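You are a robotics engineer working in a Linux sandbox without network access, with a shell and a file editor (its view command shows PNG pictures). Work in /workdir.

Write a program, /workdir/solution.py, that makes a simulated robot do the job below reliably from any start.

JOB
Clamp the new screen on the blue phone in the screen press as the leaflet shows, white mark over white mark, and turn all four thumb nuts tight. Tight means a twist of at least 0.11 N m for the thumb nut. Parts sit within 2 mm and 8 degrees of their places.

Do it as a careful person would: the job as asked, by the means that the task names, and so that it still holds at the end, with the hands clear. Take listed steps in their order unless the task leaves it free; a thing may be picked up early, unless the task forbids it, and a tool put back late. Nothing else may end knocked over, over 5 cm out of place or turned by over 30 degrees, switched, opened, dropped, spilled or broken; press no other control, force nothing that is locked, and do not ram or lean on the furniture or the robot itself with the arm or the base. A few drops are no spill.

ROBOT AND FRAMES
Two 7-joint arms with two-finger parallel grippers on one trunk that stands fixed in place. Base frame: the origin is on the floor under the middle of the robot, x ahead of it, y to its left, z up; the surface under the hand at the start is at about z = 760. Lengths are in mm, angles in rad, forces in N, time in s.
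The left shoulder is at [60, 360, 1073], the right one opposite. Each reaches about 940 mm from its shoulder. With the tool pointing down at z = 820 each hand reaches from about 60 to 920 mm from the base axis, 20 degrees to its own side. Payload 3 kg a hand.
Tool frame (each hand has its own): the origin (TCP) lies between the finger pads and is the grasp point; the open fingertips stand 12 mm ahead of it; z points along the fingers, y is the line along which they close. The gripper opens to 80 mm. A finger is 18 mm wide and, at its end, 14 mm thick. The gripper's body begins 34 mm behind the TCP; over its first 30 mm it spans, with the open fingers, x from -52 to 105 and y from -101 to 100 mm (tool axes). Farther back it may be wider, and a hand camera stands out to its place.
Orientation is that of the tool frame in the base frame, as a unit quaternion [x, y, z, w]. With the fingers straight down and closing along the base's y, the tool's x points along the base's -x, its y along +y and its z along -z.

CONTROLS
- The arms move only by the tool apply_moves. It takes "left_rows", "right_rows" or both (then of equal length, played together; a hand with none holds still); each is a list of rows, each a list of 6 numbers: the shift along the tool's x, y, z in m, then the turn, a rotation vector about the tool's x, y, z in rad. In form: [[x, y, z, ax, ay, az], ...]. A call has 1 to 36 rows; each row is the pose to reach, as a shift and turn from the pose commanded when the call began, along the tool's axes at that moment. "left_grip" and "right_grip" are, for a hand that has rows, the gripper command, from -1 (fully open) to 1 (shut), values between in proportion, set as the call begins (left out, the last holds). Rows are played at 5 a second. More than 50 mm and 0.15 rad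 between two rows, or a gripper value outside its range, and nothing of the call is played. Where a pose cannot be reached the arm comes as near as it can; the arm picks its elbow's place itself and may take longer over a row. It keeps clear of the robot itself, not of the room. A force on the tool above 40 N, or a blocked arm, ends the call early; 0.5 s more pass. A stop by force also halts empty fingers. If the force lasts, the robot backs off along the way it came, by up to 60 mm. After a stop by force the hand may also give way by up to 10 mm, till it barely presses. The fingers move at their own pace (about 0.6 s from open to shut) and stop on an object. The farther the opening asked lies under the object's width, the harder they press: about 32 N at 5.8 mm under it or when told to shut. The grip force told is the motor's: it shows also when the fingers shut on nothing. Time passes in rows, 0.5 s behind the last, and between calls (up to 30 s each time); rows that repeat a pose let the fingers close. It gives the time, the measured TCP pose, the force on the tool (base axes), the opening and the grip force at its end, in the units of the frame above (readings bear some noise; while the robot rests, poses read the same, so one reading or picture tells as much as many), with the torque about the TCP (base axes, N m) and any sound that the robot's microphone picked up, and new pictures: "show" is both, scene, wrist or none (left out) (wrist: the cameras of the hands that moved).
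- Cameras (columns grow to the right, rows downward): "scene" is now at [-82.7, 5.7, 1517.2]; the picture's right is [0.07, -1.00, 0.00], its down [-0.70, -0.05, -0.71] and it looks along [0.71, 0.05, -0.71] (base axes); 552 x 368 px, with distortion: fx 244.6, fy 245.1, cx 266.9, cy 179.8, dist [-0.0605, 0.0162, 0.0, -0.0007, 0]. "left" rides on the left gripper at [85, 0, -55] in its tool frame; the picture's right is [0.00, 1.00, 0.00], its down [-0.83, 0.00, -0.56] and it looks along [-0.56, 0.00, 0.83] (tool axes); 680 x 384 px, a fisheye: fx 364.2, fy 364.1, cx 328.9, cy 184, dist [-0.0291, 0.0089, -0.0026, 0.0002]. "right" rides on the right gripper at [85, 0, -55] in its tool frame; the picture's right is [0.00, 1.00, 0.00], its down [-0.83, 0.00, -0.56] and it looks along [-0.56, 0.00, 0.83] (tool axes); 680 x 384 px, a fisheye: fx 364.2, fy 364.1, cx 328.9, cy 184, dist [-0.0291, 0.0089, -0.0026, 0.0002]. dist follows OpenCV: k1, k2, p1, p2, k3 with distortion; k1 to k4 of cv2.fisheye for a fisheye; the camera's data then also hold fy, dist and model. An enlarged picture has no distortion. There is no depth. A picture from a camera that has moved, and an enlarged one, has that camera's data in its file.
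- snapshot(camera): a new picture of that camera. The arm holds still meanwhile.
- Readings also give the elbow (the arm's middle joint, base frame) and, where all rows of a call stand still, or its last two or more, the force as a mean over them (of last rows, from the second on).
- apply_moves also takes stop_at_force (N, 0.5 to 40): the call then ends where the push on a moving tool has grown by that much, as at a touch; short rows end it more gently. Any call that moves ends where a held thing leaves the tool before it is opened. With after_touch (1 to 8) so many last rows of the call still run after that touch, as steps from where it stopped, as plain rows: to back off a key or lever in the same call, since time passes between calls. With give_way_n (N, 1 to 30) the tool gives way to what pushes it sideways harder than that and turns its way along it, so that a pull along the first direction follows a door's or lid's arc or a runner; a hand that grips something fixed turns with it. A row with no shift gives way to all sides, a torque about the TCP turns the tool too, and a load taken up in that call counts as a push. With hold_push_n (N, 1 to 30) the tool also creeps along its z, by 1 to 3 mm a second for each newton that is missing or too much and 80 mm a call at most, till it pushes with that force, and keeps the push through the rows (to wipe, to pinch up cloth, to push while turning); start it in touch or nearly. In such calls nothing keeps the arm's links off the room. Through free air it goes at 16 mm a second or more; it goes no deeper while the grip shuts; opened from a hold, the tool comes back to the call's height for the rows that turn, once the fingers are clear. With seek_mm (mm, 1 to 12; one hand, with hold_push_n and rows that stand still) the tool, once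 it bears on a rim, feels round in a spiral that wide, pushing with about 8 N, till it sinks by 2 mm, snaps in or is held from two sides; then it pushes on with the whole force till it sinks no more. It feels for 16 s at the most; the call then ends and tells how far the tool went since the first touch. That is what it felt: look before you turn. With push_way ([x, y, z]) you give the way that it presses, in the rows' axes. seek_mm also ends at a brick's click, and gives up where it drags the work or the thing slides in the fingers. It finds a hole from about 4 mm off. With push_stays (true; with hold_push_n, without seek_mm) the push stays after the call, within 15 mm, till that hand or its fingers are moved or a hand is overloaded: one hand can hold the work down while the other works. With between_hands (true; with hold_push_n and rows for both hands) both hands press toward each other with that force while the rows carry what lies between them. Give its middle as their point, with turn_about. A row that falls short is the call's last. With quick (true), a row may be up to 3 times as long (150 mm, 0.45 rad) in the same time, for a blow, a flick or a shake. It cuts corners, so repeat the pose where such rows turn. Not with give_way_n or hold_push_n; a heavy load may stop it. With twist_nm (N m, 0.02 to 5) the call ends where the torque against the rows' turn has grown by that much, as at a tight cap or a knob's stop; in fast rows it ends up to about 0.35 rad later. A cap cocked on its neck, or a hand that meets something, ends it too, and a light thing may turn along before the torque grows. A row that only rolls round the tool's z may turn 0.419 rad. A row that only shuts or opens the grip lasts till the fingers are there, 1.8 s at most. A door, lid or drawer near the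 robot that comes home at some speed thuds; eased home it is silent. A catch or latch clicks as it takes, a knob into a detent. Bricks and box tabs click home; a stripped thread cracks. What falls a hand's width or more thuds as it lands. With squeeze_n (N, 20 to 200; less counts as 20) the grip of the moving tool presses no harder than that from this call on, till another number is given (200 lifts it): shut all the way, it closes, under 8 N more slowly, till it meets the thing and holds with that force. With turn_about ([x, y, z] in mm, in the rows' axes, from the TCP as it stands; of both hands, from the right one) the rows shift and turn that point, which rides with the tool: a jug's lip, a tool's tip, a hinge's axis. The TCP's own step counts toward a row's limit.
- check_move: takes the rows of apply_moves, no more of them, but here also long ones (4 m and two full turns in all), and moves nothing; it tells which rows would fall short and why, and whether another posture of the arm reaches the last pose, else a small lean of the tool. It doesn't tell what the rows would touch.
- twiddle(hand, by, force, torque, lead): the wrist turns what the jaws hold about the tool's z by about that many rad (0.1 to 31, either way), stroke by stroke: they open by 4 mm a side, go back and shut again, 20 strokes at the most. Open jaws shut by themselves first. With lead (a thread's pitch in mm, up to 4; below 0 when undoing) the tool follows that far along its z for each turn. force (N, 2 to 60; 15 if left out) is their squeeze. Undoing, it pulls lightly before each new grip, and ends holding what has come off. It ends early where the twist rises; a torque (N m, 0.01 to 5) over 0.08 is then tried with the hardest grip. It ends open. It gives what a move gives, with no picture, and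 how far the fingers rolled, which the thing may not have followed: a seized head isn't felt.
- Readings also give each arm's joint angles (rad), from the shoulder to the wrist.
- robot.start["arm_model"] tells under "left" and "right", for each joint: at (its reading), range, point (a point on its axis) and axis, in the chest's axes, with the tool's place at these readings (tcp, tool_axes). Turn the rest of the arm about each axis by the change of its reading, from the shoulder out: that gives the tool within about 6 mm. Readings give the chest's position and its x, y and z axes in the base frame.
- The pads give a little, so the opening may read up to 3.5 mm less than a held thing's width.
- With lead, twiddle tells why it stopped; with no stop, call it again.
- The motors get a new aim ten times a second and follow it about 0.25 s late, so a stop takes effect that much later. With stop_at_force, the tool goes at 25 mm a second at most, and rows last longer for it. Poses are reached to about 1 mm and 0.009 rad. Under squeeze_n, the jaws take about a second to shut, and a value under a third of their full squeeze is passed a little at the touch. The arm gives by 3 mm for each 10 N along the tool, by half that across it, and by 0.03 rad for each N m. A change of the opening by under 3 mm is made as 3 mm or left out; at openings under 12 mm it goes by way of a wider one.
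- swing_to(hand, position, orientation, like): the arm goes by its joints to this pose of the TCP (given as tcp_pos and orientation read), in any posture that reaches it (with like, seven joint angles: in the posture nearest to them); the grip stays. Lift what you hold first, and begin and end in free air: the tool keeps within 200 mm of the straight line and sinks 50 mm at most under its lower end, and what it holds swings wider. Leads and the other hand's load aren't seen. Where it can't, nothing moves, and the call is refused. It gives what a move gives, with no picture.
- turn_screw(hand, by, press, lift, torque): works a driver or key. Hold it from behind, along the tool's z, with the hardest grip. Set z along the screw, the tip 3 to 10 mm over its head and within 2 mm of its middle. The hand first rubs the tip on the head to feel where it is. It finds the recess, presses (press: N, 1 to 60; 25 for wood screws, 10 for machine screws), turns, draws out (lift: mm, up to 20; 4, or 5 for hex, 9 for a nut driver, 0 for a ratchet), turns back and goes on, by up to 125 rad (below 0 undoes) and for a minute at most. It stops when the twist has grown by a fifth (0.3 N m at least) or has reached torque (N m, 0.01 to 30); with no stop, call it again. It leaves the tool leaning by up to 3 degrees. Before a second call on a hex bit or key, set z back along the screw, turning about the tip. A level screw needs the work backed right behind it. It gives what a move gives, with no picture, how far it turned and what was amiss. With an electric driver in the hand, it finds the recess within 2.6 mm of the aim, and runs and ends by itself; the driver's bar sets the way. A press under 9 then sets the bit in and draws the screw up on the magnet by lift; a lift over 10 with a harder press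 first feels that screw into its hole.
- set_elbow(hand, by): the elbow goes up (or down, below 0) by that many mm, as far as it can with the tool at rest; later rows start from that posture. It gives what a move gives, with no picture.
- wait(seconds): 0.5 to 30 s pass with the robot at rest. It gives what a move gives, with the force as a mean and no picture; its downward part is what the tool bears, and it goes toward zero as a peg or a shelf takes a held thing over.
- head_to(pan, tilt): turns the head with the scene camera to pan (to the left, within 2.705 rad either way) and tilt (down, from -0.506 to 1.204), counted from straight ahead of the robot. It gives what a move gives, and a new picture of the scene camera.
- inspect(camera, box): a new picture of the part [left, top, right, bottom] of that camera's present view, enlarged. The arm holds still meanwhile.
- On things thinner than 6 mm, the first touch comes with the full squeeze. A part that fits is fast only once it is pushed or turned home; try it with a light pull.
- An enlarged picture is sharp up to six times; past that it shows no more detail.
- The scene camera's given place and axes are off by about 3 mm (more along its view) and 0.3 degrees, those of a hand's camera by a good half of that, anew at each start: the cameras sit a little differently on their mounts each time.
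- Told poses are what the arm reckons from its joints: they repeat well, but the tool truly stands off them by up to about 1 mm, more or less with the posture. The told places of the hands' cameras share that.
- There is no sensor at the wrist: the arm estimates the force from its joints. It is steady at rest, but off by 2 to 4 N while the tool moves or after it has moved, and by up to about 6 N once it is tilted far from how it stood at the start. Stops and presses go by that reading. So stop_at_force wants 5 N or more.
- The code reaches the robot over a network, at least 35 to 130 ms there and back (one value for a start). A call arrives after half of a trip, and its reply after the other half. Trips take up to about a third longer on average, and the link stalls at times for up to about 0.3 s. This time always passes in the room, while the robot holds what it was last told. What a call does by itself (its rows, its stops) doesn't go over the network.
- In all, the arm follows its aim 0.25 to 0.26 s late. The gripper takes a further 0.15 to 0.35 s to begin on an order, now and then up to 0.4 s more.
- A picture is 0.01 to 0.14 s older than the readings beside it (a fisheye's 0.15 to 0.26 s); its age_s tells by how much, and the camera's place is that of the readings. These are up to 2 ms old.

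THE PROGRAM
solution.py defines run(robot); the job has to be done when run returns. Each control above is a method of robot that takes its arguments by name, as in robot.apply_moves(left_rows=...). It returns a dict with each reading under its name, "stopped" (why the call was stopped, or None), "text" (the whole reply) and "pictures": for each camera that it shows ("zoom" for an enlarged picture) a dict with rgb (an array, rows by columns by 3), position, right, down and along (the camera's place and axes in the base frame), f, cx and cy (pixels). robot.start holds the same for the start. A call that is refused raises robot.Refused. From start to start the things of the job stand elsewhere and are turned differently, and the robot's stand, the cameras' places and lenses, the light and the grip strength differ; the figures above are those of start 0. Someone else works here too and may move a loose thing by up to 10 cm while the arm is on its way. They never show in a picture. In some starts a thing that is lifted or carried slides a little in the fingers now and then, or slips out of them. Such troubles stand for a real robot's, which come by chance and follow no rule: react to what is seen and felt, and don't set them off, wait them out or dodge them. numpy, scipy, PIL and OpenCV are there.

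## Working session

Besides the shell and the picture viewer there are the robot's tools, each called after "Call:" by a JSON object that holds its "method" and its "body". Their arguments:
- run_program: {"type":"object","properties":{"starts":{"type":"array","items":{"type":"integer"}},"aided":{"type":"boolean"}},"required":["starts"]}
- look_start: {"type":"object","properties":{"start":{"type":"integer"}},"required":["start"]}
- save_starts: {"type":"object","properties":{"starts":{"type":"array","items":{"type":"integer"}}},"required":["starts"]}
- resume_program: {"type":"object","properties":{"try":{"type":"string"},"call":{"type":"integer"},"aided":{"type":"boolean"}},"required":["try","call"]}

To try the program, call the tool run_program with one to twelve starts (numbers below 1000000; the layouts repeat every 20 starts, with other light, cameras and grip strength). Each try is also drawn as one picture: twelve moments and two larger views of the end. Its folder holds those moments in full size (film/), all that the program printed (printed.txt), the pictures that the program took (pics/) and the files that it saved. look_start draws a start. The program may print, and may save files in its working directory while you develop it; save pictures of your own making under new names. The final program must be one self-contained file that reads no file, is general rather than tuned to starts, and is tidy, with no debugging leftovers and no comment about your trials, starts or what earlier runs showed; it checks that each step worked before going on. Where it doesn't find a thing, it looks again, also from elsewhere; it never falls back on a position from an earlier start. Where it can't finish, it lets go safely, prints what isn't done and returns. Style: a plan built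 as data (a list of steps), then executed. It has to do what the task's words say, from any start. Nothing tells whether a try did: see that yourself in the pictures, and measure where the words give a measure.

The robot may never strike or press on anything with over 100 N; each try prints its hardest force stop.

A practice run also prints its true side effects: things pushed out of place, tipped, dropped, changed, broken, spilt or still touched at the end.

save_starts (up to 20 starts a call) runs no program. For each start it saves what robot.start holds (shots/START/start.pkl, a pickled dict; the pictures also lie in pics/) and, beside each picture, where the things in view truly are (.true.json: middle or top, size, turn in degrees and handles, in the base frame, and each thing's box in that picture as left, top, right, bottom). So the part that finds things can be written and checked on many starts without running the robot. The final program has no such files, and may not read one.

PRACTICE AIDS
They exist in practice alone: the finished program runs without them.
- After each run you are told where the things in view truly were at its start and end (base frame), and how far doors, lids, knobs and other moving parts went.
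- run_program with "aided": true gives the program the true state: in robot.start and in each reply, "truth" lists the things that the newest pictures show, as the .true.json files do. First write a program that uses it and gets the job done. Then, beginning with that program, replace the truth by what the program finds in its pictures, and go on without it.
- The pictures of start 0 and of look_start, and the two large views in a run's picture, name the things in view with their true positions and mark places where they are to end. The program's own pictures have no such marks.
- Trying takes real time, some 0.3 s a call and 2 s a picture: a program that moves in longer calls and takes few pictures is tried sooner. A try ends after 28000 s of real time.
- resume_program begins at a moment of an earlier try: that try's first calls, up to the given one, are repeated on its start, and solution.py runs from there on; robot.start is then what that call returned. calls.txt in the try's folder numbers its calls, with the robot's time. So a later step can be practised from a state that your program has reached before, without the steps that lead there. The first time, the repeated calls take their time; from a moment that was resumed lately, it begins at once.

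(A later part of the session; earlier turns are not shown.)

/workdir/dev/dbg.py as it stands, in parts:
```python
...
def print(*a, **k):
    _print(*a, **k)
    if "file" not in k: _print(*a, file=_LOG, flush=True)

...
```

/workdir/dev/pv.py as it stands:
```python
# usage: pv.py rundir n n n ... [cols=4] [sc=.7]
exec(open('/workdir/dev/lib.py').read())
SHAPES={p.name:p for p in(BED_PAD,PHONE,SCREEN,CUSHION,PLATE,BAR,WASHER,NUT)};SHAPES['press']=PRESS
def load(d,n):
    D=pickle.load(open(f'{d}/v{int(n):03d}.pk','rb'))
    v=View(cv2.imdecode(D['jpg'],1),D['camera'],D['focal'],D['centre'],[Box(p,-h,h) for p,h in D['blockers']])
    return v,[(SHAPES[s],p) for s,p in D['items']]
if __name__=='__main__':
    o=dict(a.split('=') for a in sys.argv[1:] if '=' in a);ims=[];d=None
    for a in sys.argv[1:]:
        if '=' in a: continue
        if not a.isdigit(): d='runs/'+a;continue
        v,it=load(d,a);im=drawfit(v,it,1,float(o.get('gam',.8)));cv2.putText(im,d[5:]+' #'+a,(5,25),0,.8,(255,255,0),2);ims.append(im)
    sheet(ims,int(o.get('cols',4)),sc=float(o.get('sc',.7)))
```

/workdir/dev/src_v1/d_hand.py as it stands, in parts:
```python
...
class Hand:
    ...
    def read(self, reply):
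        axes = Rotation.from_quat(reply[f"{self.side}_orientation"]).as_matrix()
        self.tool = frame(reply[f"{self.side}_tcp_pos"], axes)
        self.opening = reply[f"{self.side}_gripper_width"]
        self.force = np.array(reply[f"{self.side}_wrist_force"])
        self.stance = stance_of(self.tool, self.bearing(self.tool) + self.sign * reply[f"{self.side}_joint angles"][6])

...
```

```bash
cd /workdir && echo "--47"; grep -v "TRUE" runs/026_start47/log.txt | sed -n '/== 3/,/== 4/p' | cut -c1-150; grep -m3 -n "stopped in\|out of reach" runs/026_start47/replies.txt | cut -c1-420; echo "--39"; grep -E "^(twiddle|nut)" runs/026_start39/log.txt | sed -n 20,70p | cut -c1-110 | sed 's/the twist at the wrist rose to the torque asked for/TIGHT/;s/\[.*\] \[.*\]\( .* \)#.*/&/' | awk '/^nut/{printf "\n%s %s z=%s turns=%s ",$2,$3,$0~/./?"":"",$(NF-1); match($0,/\[[^]]*\]/); printf "%s", substr($0,RSTART,RLENGTH)} /^twiddle/{printf " | %s %s %s",$3,$4,$5}'
```

```text
--47
== 3 lay the bed pad call 29 clock 48.0 
look1 red bed pad left 0.99 [590.67 334.5  773.94] h -90.3 t 0.1 #1
look2 0.97 [590.87 334.88 773.59] h -90.4 t 0.5 #2
grasp [590.79 334.94 786.79  -1.58  -0.01  -0.01] 68.6 hold [ 0.   0.  13.2  0.   0.  -0. ] room 5.7 
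Setback: the fingers met something on the way to the red bed pad.
survey 0.8 0.86 ['plate', 'd pad', 'n pad', 'phone', 'creen', 'p bar', 'p bar', 'b nut', 'b nut', 'b nut', 'b nut', 'asher', 'asher', 'asher', 'asher'
look1 red bed pad left 0.9 [590.71 334.76 773.85] h -90.4 t 0.3 #3
look2 0.95 [590.91 334.69 773.53] h -90.4 t 0.3 #4
grasp [590.86 334.75 786.73  -1.58  -0.    -0.  ] 68.6 hold [ 0.   0.  13.2  0.   0.   0. ] room 5.8 
Setback: the fingers met something on the way to the red bed pad.
survey 0.81 0.88 ['plate', 'd pad', 'n pad', 'phone', 'creen', 'p bar', 'p bar', 'b nut', 'b nut', 'b nut', 'b nut', 'asher', 'asher', 'asher', 'asher
look1 red bed pad left 0.92 [590.6  334.68 773.92] h -90.4 t 0.3 #5
look2 0.79 [591.01 334.54 772.85] h -90.3 t 1.3 #6
grasp [590.75 334.67 786.05  -1.58  -0.01  -0.02] 68.6 hold [ 0.   0.  13.2  0.  -0.  -0. ] room 5.7 
gripped 58.1 [-1.5  1.1  2.3] 
  load 0.96 [-0.45  0.25  0.77] [-0.5  0.4 -0. ] | 0.96 [-0.47  0.25  0.81] [-0.6  0.4 -0. ] #7
  press 0.57 [566.71 142.44 765.89] h -0.4 t 0.1 #8
  hover [-2.61 -3.61 -1.01] [-0.36 -5.96 -8.54] 
  load 0.98 [-0.03  0.07  0.06] [0. 0. 0.] | 0.98 [-0.03  0.07  0.07] [0. 0. 0.] #9
  press 0.92 [566.88 140.14 765.88] h -0.4 t 0.1 #10
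  hover [-0.07 -2.55 -0.07] [-0.31  2.37 -1.93] 
  down 0.0 [-0.42  0.28  0.71] [1.3 1.9 2.3] 
check 0.9 [0.13 0.76 0.78] [  0.1  -0.  179.9] 0.87 #11
== 4 lay the phone call 96 clock 129.7 
39:39 apply_moves {'left_rows': (12, array([-0.,  0., 40.,  0.,  0., -0.])), 'stop_at_force': 6} 59.2 [590.8 335.1 794.3] [-0.3  1.6  0.8] 68.2 [-0.23  0.47  0.24  2.27 -0.27  0.41 -1.34] stopped in row 10 (left hand): the force on the tool changed by as much as was asked; the commanded pose now lies on the row's line, as far along as the tool got
58:58 apply_moves {'left_rows': (11, array([-0.,  0., 40., -0.,  0.,  0.])), 'stop_at_force': 6} 84.8 [591.2 334.4 791. ] [1.  1.1 1. ] 68.2 [-0.16  0.48  0.18  2.27 -0.2   0.4  -1.38] stopped in row 11 (left hand): the force on the tool changed by as much as was asked; the commanded pose now lies on the row's line, as far along as the tool got
77:77 apply_moves {'left_rows': (11, array([ 0.,  0., 40., -0., -0.,  0.])), 'stop_at_force': 6} 110.4 [590.7 334.5 786.8] [-1.2  1.2  2.4] 68.2 [-0.11  0.48  0.14  2.28 -0.15  0.37 -1.43] stopped in row 11 (left hand): the force on the tool changed by as much as was asked; the commanded pose now lies on the row's line, as far along as the tool got
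--39
 | 6.283 3 None
(43, -40) z= turns=4.5 [ 43.01 -39.88  61.23] | 6.283 3 None
(-43, 40) z= turns=4.5 [-43.27  40.07  61.34] | 2.321 3 TIGHT
(43, 40) z= turns=5.04 [42.91 39.84 60.89] | 0.192 2 TIGHT
(-43, -40) z= turns=5.5 [-43.25 -40.1   59.99] | 2.426 3 TIGHT
(43, -40) z= turns=5.5 [ 42.99 -39.9   60.43] | 5.323 4 TIGHT
(-43, 40) z= turns=4.87 [-43.25  40.08  61.04] | 0.209 2 TIGHT
(43, 40) z= turns=5.07 [42.97 39.89 60.87] | 3.351 6 TIGHT
(-43, -40) z= turns=5.89 [-43.23 -40.08  60.01] | 5.48 6 TIGHT
(43, -40) z= turns=6.35 [ 43.05 -39.88  59.75] | 2.147 3 TIGHT
(-43, 40) z= turns=4.9 [-43.26  40.09  61.88] | 5.079 4 TIGHT
(43, 40) z= turns=5.6 [42.95 39.83 60.46] | 1.065 3 TIGHT
(-43, -40) z= turns=6.76 [-43.26 -40.1   59.98] | 3.229 3 TIGHT
(43, -40) z= turns=6.69 [ 43.02 -39.93  59.34] | 0.855 2 TIGHT
(-43, 40) z= turns=5.71 [-43.28  40.05  61.05] | 3.578 6 TIGHT
(43, 40) z= turns=5.77 [42.98 39.88 60.32] | 0.017 2 TIGHT
(-43, -40) z= turns=7.27 [-43.27 -40.14  59.88] | 2.426 3 TIGHT
(43, -40) z= turns=6.83 [ 43.05 -39.88  59.54] | 1.693 3 TIGHT
(-43, 40) z= turns=6.28 [-43.28  40.08  60.72] | 0.279 2 TIGHT
(43, 40) z= turns=5.79 [43.01 39.95 60.36] | 0.035 2 TIGHT
(-43, -40) z= turns=7.66 [-43.28 -40.15  59.67] | 1.274 2 TIGHT
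(43, -40) z= turns=7.09 [ 43.04 -39.89  59.46] | 0.977 2 TIGHT
(-43, 40) z= turns=6.32 [-43.25  40.05  60.69] | 0.035 2 TIGHT
(43, 40) z= turns=5.8 [42.99 39.92 60.24] | 0.017 2 TIGHT
(-43, -40) z= turns=7.86 [-43.23 -40.12  59.61] | 0.838 2 TIGHT
(43, -40) z= turns=7.25 [ 43.   -39.85  59.56] | 0.977 2 TIGHT
```

```bash
cd /workdir && echo "--48"; awk '/^== /{buf=$0;bad=0;next_print=0} {lines[n++]=$0} END{for(i=0;i<n;i++){if(lines[i]~/^==/){if(b)for(j=s;j<i;j++)print lines[j]; s=i;b=0} if(lines[i]~/Setback/)b=1}}' runs/026_start48/log.txt | grep -v "^scan.* 0\.[0-4]" | cut -c1-190
```

```text
--48
== 5 lay the screen, mark over mark call 85 clock 118.6 
look1 new screen left 0.83 [469.26 285.03 773.34] h 90.1 t 1.1 #14
look2 0.79 [468.86 285.16 773.44] h 90.0 t 0.3 #15
grasp [468.8  285.15 786.64  -1.57   0.    -0.  ] 64.9 hold [ 0.   -0.   13.2  -3.14 -0.   -0.  ] room 12.0 
gripped 54.3 [-2.4 -1.4  0.3] 
Setback: the left arm was stopped: stopped in row 5 (left hand): the held thing left the tool; the commanded pose is now the measured one.
scan new screen 0.76 [492.71 257.36 767.36] h 90.0 t 6.1 True #16
scan new screen 0.64 [619.61  97.49 791.67] h 87.5 t 7.5 False #17
scan new screen 0.52 [443.66 250.87 775.42] h 90.8 t 12.1 False #18
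look1 new screen left 0.88 [496.92 257.75 765.37] h 90.6 t 9.4 #19
Setback: the fingers find no room at the new screen.
survey 0.8 0.86 ['plate', 'n pad', 'creen', 'p bar', 'p bar', 'b nut', 'b nut', 'b nut', 'b nut', 'asher', 'asher', 'asher', 'asher'] 
look1 new screen left 1.0 [493.89 256.34 772.59] h 90.4 t 12.0 #20
look1 new screen left 0.96 [493.21 256.93 772.4 ] h 90.3 t 12.1 #21
dragged [8. 0.] [-4.3 -0.9  7. ] 
look1 new screen left 0.91 [499.99 256.23 771.56] h 90.6 t 10.0 #22
dragged [8. 0.] [-1.6  1.5  7.6] 
look1 new screen left 0.94 [507.57 255.29 770.77] h 90.8 t 8.4 #23
dragged [7.39 3.06] [-4.4 -2.7  6.4] 
look1 new screen left 0.92 [513.6  257.93 770.2 ] h 89.9 t 7.8 #24
dragged [29.56 12.25] [-1.4 -2.   1.3] 
look1 new screen left 0.2 [529.12 257.97 765.58] h -92.1 t 2.3 #25
look1 new screen left 0.23 [529.06 256.82 764.74] h 84.9 t 4.1 #26
Setback: the new screen is not where it was.
scan new screen 0.83 [518.22 258.23 762.66] h 89.5 t 2.0 True #27
scan new screen 0.72 [660.25 200.2  805.76] h -95.3 t 37.3 False #28
scan new screen 0.69 [516.75 262.38 764.81] h 84.3 t 10.8 False #29
scan new screen 0.66 [682.12 271.69 778.59] h 58.6 t 38.1 False #30
scan new screen 0.64 [606.44 247.03 852.31] h 82.8 t 41.9 False #31
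scan new screen 0.6 [612.65 299.18 852.94] h -114.2 t 40.0 False #32
scan new screen 0.57 [664.81 224.47 806.91] h -48.7 t 36.6 False #33
scan new screen 0.56 [635.71 146.44 754.  ] h 2.4 t 8.4 False #34
scan new screen 0.53 [669.26 197.85 803.08] h -118.7 t 33.0 False #35
scan new screen 0.5 [627.13 223.76 825.74] h 73.9 t 34.5 False #36
look1 new screen left 0.97 [515.76 257.88 767.01] h 89.0 t 0.7 #37
dragged [29.56 12.25] [-2.4 -2.7  3.2] 
look1 new screen right 0.8 [531.59 265.62 760.89] h 88.5 t 3.7 #38
look1 new screen left 0.99 [528.46 262.24 766.85] h 88.4 t 0.6 #39
dragged [22.17  9.18] [-5.1 -1.9  7.8] 
look1 new screen right 0.99 [541.37 265.58 766.89] h 87.9 t 0.5 #40
look2 0.98 [541.65 265.71 766.22] h 88.1 t 0.6 #41
grasp [541.51 265.68 779.42   1.54   0.    -0.01] 64.9 hold [ 0.   0.  13.2  0.  -0.  -0. ] room 12.0 
gripped 54.3 [ 1.8 -0.3 -1.3] 
  load 0.9 [ 0.23  0.14 -0.3 ] [ 0.3  0.  -0. ] | 0.9 [ 0.25  0.14 -0.33] [ 0.4  0.  -0.1] #42
  press 0.88 [617.24  89.57 765.66] h -0.2 t 0.1 #43
  hover [ 0.65 -0.74 -0.06] [-1.2  -2.22 -6.57] 
  down 0.0 [-0.7   0.4   0.15] [ 0.9 -1.1 -1.2] 
  settled [-0.2   0.1   0.05 -0.01] [-1.1  0.3 -1.6] 
  press 0.84 [617.04  89.82 766.  ] h -0.1 t 0.1 #44
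check 0.9 [-0.78 -0.58  0.18] [-0.9 -0.2 -0.3] 0.88 #45
       TRUE phone [617.0, 90.0, 792.0] -90.0 0 [787.0, 796.0]; screen [618.0, 90.0, 797.0] -90.0 2 [794.0, 800.0]; press [617.0, 90.0, 801.0] -90.0 0 [766.0, 836.0] 
== 13 lay the near left washer call 429 clock 602.8 
look1 washer right 1.0 [ 478.52 -233.21  766.85] h -0.0 t 0.6 #83
look2 1.0 [ 478.81 -233.02  766.17] h -0.0 t 0.8 #84
grasp [ 478.62 -232.99  779.37   -0.     -0.     -0.01] 28.06 hold [-0.   0.  13.2  0.  -0.  -0. ] room 12.0 
gripped 17.1 [ 0.9 -1.4 -1. ] 
Setback: the right arm was stopped: stopped in row 5 (right hand): the held thing left the tool; the commanded pose is now the measured one.
scan washer 0.82 [ 483.51 -207.2   767.75] h -0.0 t 1.0 False #86
scan washer 0.81 [403.25 -27.83 825.6 ] h 5.2 t 79.0 False #87
scan washer 0.78 [ 407.64 -138.59  802.54] h 0.8 t 78.9 False #88
scan washer 0.74 [ 410.78 -218.37  785.87] h -1.5 t 79.1 False #91
scan washer 0.69 [650.25 -81.09 801.52] h -0.0 t 41.3 False #92
scan washer 0.54 [645.51 -90.69 806.75] h -0.4 t 46.5 False #93
scan washer 0.52 [ 638.19 -136.46  751.29] h 27.6 t 63.2 False #94
look1 washer right 0.28 [612.35 -28.45 844.86] h 0.1 t 7.8 #95
look1 washer right 0.35 [594.98 -39.01 833.79] h -0.2 t 37.0 #96
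Setback: the washer is not where it was.
scan washer 0.55 [592.03  21.75 792.68] h -0.5 t 11.4 False #101
look1 washer right 0.77 [675.74 103.29 780.55] h 0.1 t 62.3 #103
Setback: the fingers find no room at the washer.
survey 0.79 0.66 ['asher', 'b nut', 'b nut', 'b nut', 'b nut', 'asher'] 
look1 washer right 1.0 [ 484.03 -206.74  765.6 ] h 0.0 t 1.1 #104
look2 1.0 [ 483.73 -206.99  766.06] h 0.0 t 0.8 #105
grasp [ 483.54 -206.97  779.26    0.     -0.     -0.01] 28.06 hold [ 0.   0.  13.2  0.  -0.   0. ] room 12.0 
gripped 17.1 [-1.9 -0.8  0. ] 
  load 0.99 [0.33 0.04 0.74] [ 1.6 -0.1 -0.1] | 0.99 [-0.6  -0.02  1.34] [1.7 0.6 0. ] #106
  press 0.91 [616.99  89.95 766.37] h -0.1 t 0.1 #107
  hover [-6.56 -0.13 -0.33] [ -1.93 -28.3   -0.54] 
  load 0.94 [-0.59  0.    0.32] [0.  0.3 0. ] | 0.94 [-0.87 -0.01  0.5 ] [ 0.1  0.6 -0. ] #108
  press 0.93 [616.58  89.77 766.33] h -0.1 t 0.0 #109
  hover [ 0.25 -0.07 -0.32] [-0.09 -0.81 -4.83] 
  down 0.0 [ 0.34 -0.64  0.22] [ 0.1 -0.4 -1.8] 
check 0.91 [-0.48 -0.4  -0.38] [ 0.  -0.9  0.2] 0.53 #110
       TRUE washer [660.0, 130.0, 826.0] 130.0 2 [822.0, 829.0]; washer [575.0, 50.0, 823.0] -23.0 2 [820.0, 827.0]; washer [661.0, 50.0, 826.0] -20.0 2 [822.0, 829.0]; washer [574.0, 130.0,
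```

```bash
cd /workdir && grep -n "^scan washer" runs/026_start48/log.txt | head -12 | cut -c1-90; grep "^calib" runs/026_start47/log.txt; python3 dev/pv.py 026_start48 16 19 20 25 37 38 85 89 90 cols=3 sc=.75
```

```text
186:scan washer 0.82 [607.58 -43.17 838.97] h 0.0 t 41.2 True #85
187:scan washer 0.82 [ 483.51 -207.2   767.75] h -0.0 t 1.0 False #86
188:scan washer 0.81 [403.25 -27.83 825.6 ] h 5.2 t 79.0 False #87
189:scan washer 0.78 [ 407.64 -138.59  802.54] h 0.8 t 78.9 False #88
190:scan washer 0.78 [ 409.   -144.23  795.47] h 0.4 t 79.0 False #89
191:scan washer 0.77 [649.9  -73.45 801.8 ] h 0.0 t 41.3 False #90
192:scan washer 0.74 [ 410.78 -218.37  785.87] h -1.5 t 79.1 False #91
193:scan washer 0.69 [650.25 -81.09 801.52] h -0.0 t 41.3 False #92
194:scan washer 0.54 [645.51 -90.69 806.75] h -0.4 t 46.5 False #93
195:scan washer 0.52 [ 638.19 -136.46  751.29] h 27.6 t 63.2 False #94
196:scan washer 0.44 [ 628.36 -150.85  778.52] h -0.2 t 54.3 False 
197:scan washer 0.4 [555.38   9.12 775.21] h -2.2 t 26.3 False 
calibrate right 0.95 [ 0.1  -0.51 -0.37] [-0.47 -1.61  0.56] [565.93 140.81 766.  ] h -0.2 t 0.0 
calibrate left 0.86 [ 0.77  1.76 -1.46] [ 2.45 -3.61  0.27] [566.45 139.45 766.  ] h -0.3 t 0.1 
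```

View /workdir/pics/a.png

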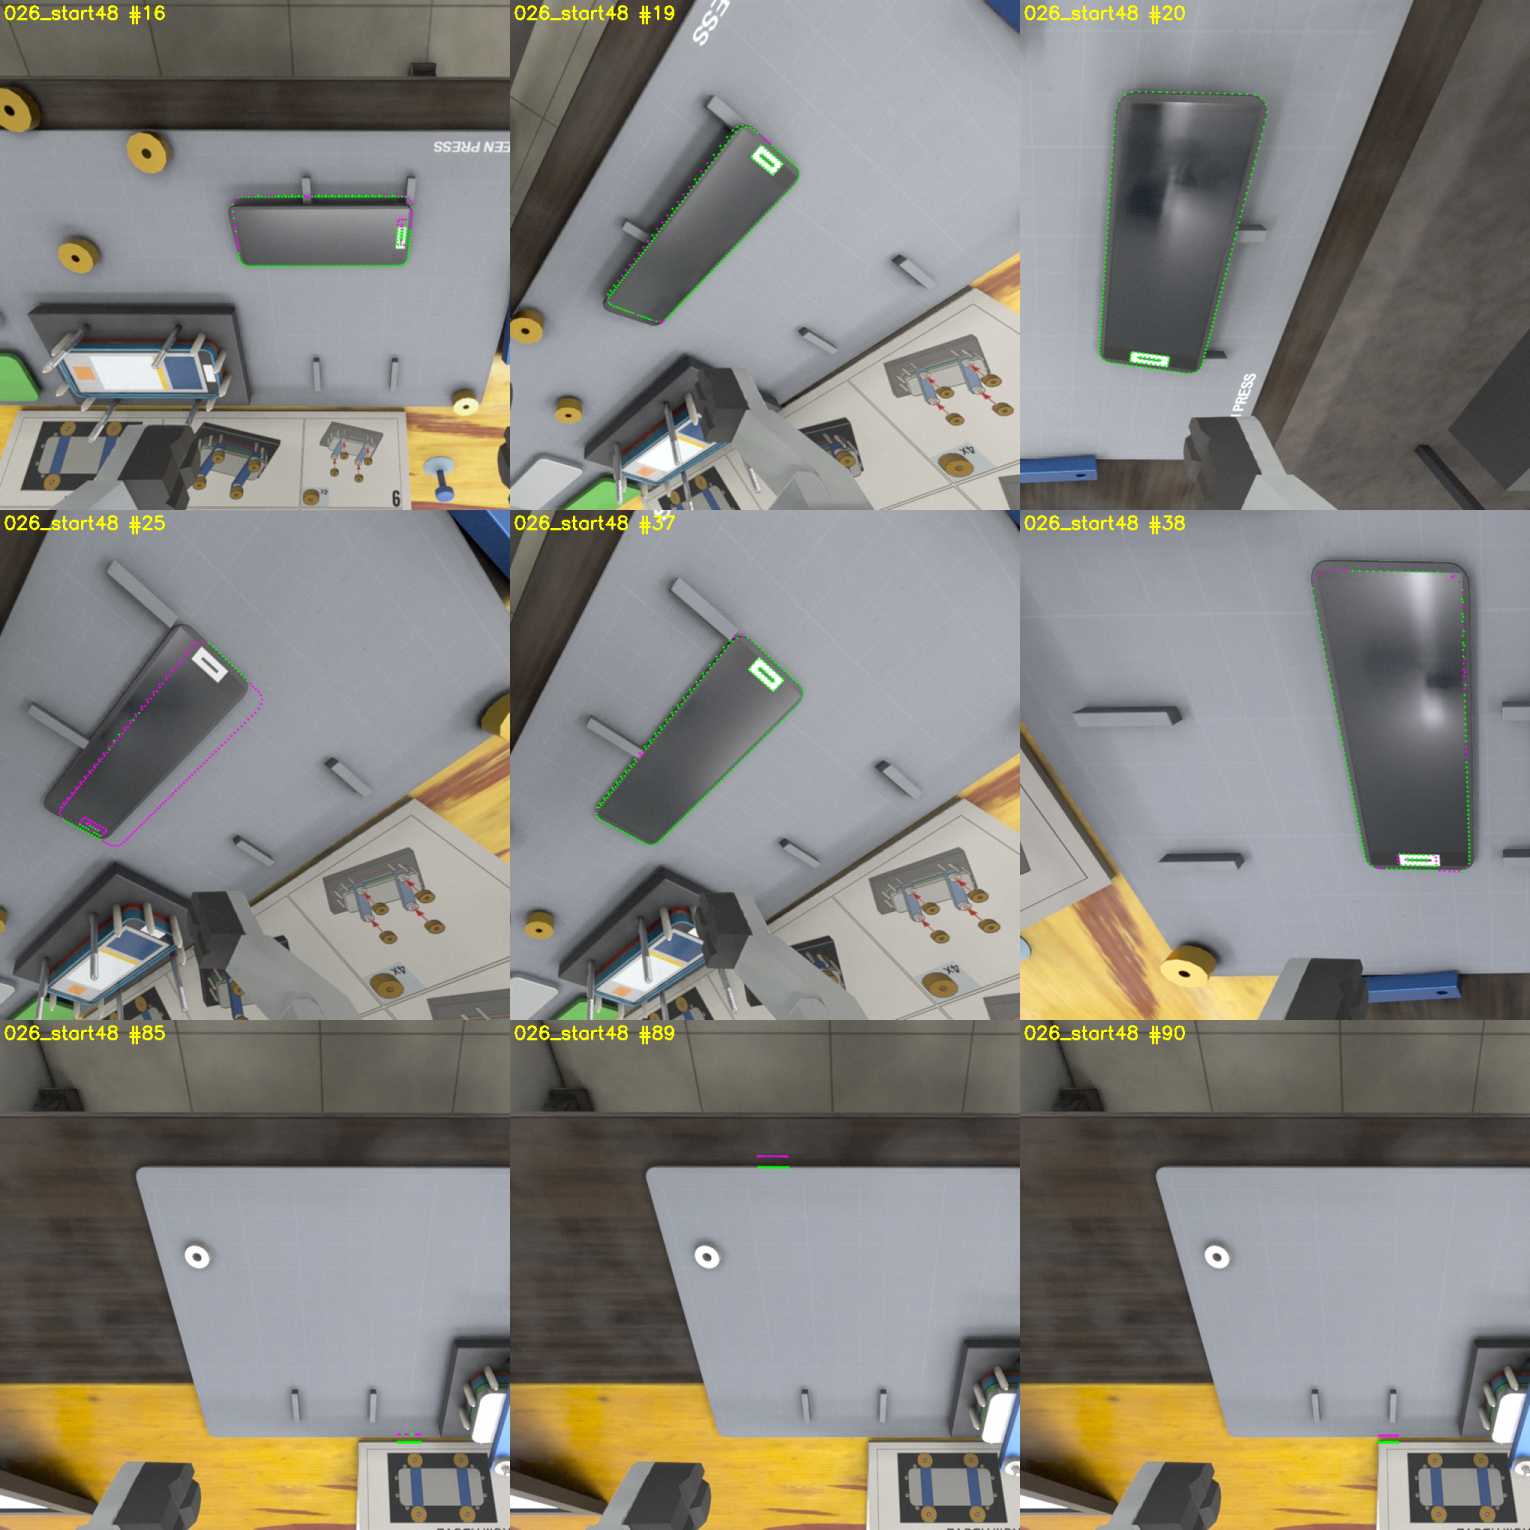

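```bash
cd /workdir && sed -n 81,85p runs/026_start47/replies.txt | cut -c1-230; n=$(grep -n -m1 "out of reach" runs/026_start47/replies.txt | cut -d: -f1); sed -n "$((n-2)),$((n+1))p" runs/026_start47/replies.txt | cut -c1-480; cat > dev/bad.py <<'E'
import sys,re
for d in sys.argv[1:]:
    print('--',d)
    for blk in open(f'/workdir/runs/{d}/log.txt').read().split('== ')[1:]:
        if 'Setback' in blk or 'check2' in blk or 'dragged' in blk:
            for l in blk.split('\n'):
                if l.startswith('scan') and 'False' in l and float(re.search(r' (\d\.\d+) ',l)[1])<.7: continue
                if l.startswith(('  load','  press','  hover','gripped','grasp','  settled')) or not l or 'TRUE' in l: continue
                print(l[:130])
E
python3 dev/bad.py 026_start40 026_start41 026_start43 026_start45 026_start32 026_start39
```

```text
81 apply_moves {'left_rows': (8, array([-189.85,  -19.15,  -21.87,    0.02,    0.01,   -0.  ]))} 116.2 [569.1 144.4 860.8] [0.7 0.1 1.3] 58.1 [ 0.11  0.36  0.28  2.21 -0.18  0.59 -1.06] 
82 apply_moves {'left_rows': (7, array([-0.04,  0.01, 31.  , -0.  ,  0.  , -0.  ])), 'stop_at_force': 6} 118.1 [568.9 145.8 829.4] [-0.6 -0.2  0.3] 58.1 [ 0.12  0.43  0.26  2.21 -0.21  0.53 -1.04] 
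83 wait {'seconds': 0.5} 119.1 
84 inspect {'camera': 'left', 'box': [112, 23, 546, 384]} None 
85 inspect {'camera': 'left', 'box': [6, 0, 652, 384]} None 
319 inspect {'camera': 'left', 'box': [216, 94, 458, 314]} None 
320 apply_moves {'left_rows': (13, array([  29.27,  412.42, -161.56,    0.01,    0.  ,    0.52]))} 394.4 [ 380.1  439.4 1050.1] [-1.9 -0.6  0.7] 25.9 [-0.09 -0.68 -0.15  2.75 -0.11  1.07 -0.15] 
321 apply_moves {'right_rows': (20, array([ 45.15, 756.14, 160.  ,   0.  ,   0.  ,  -0.52])), 'right_grip': 0.2985} 399.1 [333.9 303.9 892.7] [-0.4  0.4 -1. ] 28.3 [-1.4  -0.9   2.37  1.44  0.67  1.09  0.33] right hand out of reach, approached as far as the arm can: row 20 (row 20: the arm would meet the other arm; short by 12.0 mm and 0.0 rad)
322 apply_moves {'right_rows': (20, array([ 328.25, -670.17, -152.91,   -0.01,   -0.  ,    0.52]))} 404.0 [ 379.9 -441.3 1044. ] [-1.4  0.7 -1.4] 28.3 [-0.54 -0.69  0.28  2.76  0.21  1.07 -0.43] 
-- 026_start40
4 lay the phone call 54 clock 81.4 
look1 blue phone left 0.85 [653.74 234.95 766.82] h 89.9 t 0.2 #6
look2 0.54 [653.8  234.93 766.74] h 89.9 t 0.2 #7
Setback: the blue phone is not where it was.
scan blue phone 0.93 [649.97 265.55 767.09] h 90.4 t 0.4 True #8
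look1 blue phone left 0.85 [650.1  265.24 766.65] h 90.4 t 0.2 #12
look2 0.9 [650.24 265.12 766.6 ] h 90.3 t 0.4 #13
  down 0.0 [ 0.18 -0.53  1.32] [ 0.6 -1.1  0.6] 
check 0.95 [-0.05  0.    0.83] [ 0.  -0.1 -0. ] 0.99 #17
-- 026_start41
3 lay the bed pad call 29 clock 47.6 
look1 red bed pad left 0.99 [641.   285.94 773.66] h -89.8 t 0.3 #1
look2 0.98 [640.95 285.96 773.58] h -89.9 t 0.2 #2
Setback: the left arm was stopped: stopped in row 2 (left hand): the held thing left the tool; the commanded pose is now the measu
scan red bed pad 0.85 [556.45 283.89 760.45] h 90.6 t 3.1 False #3
scan red bed pad 0.85 [636.95 286.57 773.82] h 91.0 t 0.8 True #4
look1 red bed pad left 0.9 [636.57 287.12 773.78] h 91.0 t 0.3 #9
look2 0.92 [636.58 286.81 773.59] h 91.1 t 0.2 #10
  down 0.0 [ 0.38 -0.26 -0.33] [ 0.4 -0.2  1.8] 
check 0.94 [-0.49 -0.79  0.56] [-0.1 -0.   0.1] 0.63 #13
-- 026_start43
9 lay the left bar call 201 clock 254.9 
look1 clamp bar left 1.0 [570.9  349.92 767.08] h -23.8 t 1.2 #35
look2 0.56 [571.29 350.   766.28] h -23.9 t 1.1 #36
Setback: the clamp bar is not where it was.
scan clamp bar 1.0 [578.83 295.92 766.31] h 167.3 t 0.2 True #37
scan clamp bar 0.91 [671.37 427.43 796.54] h 62.3 t 47.3 False #38
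scan clamp bar 0.9 [671.44 414.93 796.55] h 54.9 t 46.9 False #39
scan clamp bar 0.9 [680.17 445.02 787.31] h 64.1 t 47.1 False #40
look1 clamp bar left 1.0 [578.85 296.08 766.37] h 167.3 t 0.2 #41
dragged [12.25 29.56] [-0.4 -3.9  6.5] 
look1 clamp bar left 0.99 [586.54 313.87 766.49] h 167.4 t 1.8 #42
look2 0.94 [586.61 313.91 766.32] h 167.3 t 1.8 #43
  down 0.0 [0.15 0.93 0.36] [0.2 0.  0.7] 
check 0.84 [0.92 0.82 0.16] [  0.4  -0.  180. ] 0.43 #46
-- 026_start45
13 lay the near left washer call 293 clock 355.7 
look1 washer left 1.0 [481.45 -75.39 765.02] h 0.1 t 1.5 #53
look2 0.56 [481.35 -75.43 765.18] h 0.1 t 1.4 #54
Setback: the washer is not where it was.
scan washer 0.88 [ 527.46 -149.77  766.51] h -0.0 t 1.4 True #55
scan washer 0.79 [407.34  49.49 791.56] h -0.1 t 75.1 False #56
scan washer 0.76 [558.1   64.74 776.88] h 0.1 t 51.9 False #57
look1 washer left 1.0 [ 527.37 -149.53  766.24] h -0.0 t 0.8 #61
look2 1.0 [ 527.33 -149.58  766.15] h -0.0 t 0.7 #62
  down 0.0 [-0.02 -0.15  0.5 ] [ 0.6 -0.5  1.3] 
check 0.92 [0.6  0.17 0.63] [-0.1  0.7  0.6] 0.74 #67
-- 026_start32
5 lay the screen, mark over mark call 79 clock 113.0 
look1 new screen left 0.77 [465.16 235.68 774.35] h 90.2 t 1.1 #12
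look2 0.59 [468.06 234.32 770.09] h 90.4 t 2.1 #13
Setback: the new screen is not where it was.
scan new screen 0.84 [466.01 234.61 772.88] h 90.3 t 20.2 True #14
look1 new screen left 0.89 [468.13 234.97 773.4 ] h 90.0 t 0.5 #17
look1 new screen right 0.91 [468.42 234.51 772.48] h 90.1 t 0.9 #18
look2 0.8 [468.58 235.14 772.56] h 90.0 t 0.9 #19
Setback: the right arm was stopped: stopped in row 2 (right hand): the held thing left the tool; the commanded pose is now the mea
scan new screen 0.85 [466.75 234.86 769.56] h 89.3 t 2.3 True #20
look1 new screen left 0.9 [467.23 233.93 768.07] h 88.8 t 4.3 #23
look2 0.96 [465.49 234.56 773.3 ] h 88.5 t 0.8 #24
  down 0.0 [-0.7   0.11  0.13] [ 2.3  0.7 -3. ] 
check 0.98 [ 0.56 -0.42  0.09] [-0.8  0.   0.2] 0.52 #28
-- 026_start39
5 lay the screen, mark over mark call 79 clock 116.6 
look1 new screen left 0.92 [519.12 234.08 772.69] h 89.6 t 0.4 #12
look2 0.89 [519.07 234.37 772.89] h 89.7 t 0.3 #13
  down 0.0 [0.41 0.07 0.21] [-0.5  0.8  0.8] 
check 0.72 [ 1.51 -0.15  1.83] [ 0.1  0.  -0. ] 1.93 #17
check2 0.63 [0.82 0.16 0.98] [-0.8 -0.  -0.1] #18
9 lay the left bar call 195 clock 253.8 
look1 clamp bar left 0.99 [649.13 352.08 766.08] h 0.5 t 1.1 #34
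look2 0.91 [649.9  352.6  764.48] h 0.2 t 1.2 #35
  down 0.0 [-0.34 -0.32 -0.32] [ 0.8  0.9 -0.5] 
check 0.86 [-1.56 -0.28  0.17] [-0.1  0.1 -0.1] 0.28 #38
check2 0.9 [-1.41 -0.44  0.03] [-1.1  0.   0. ] #39
```

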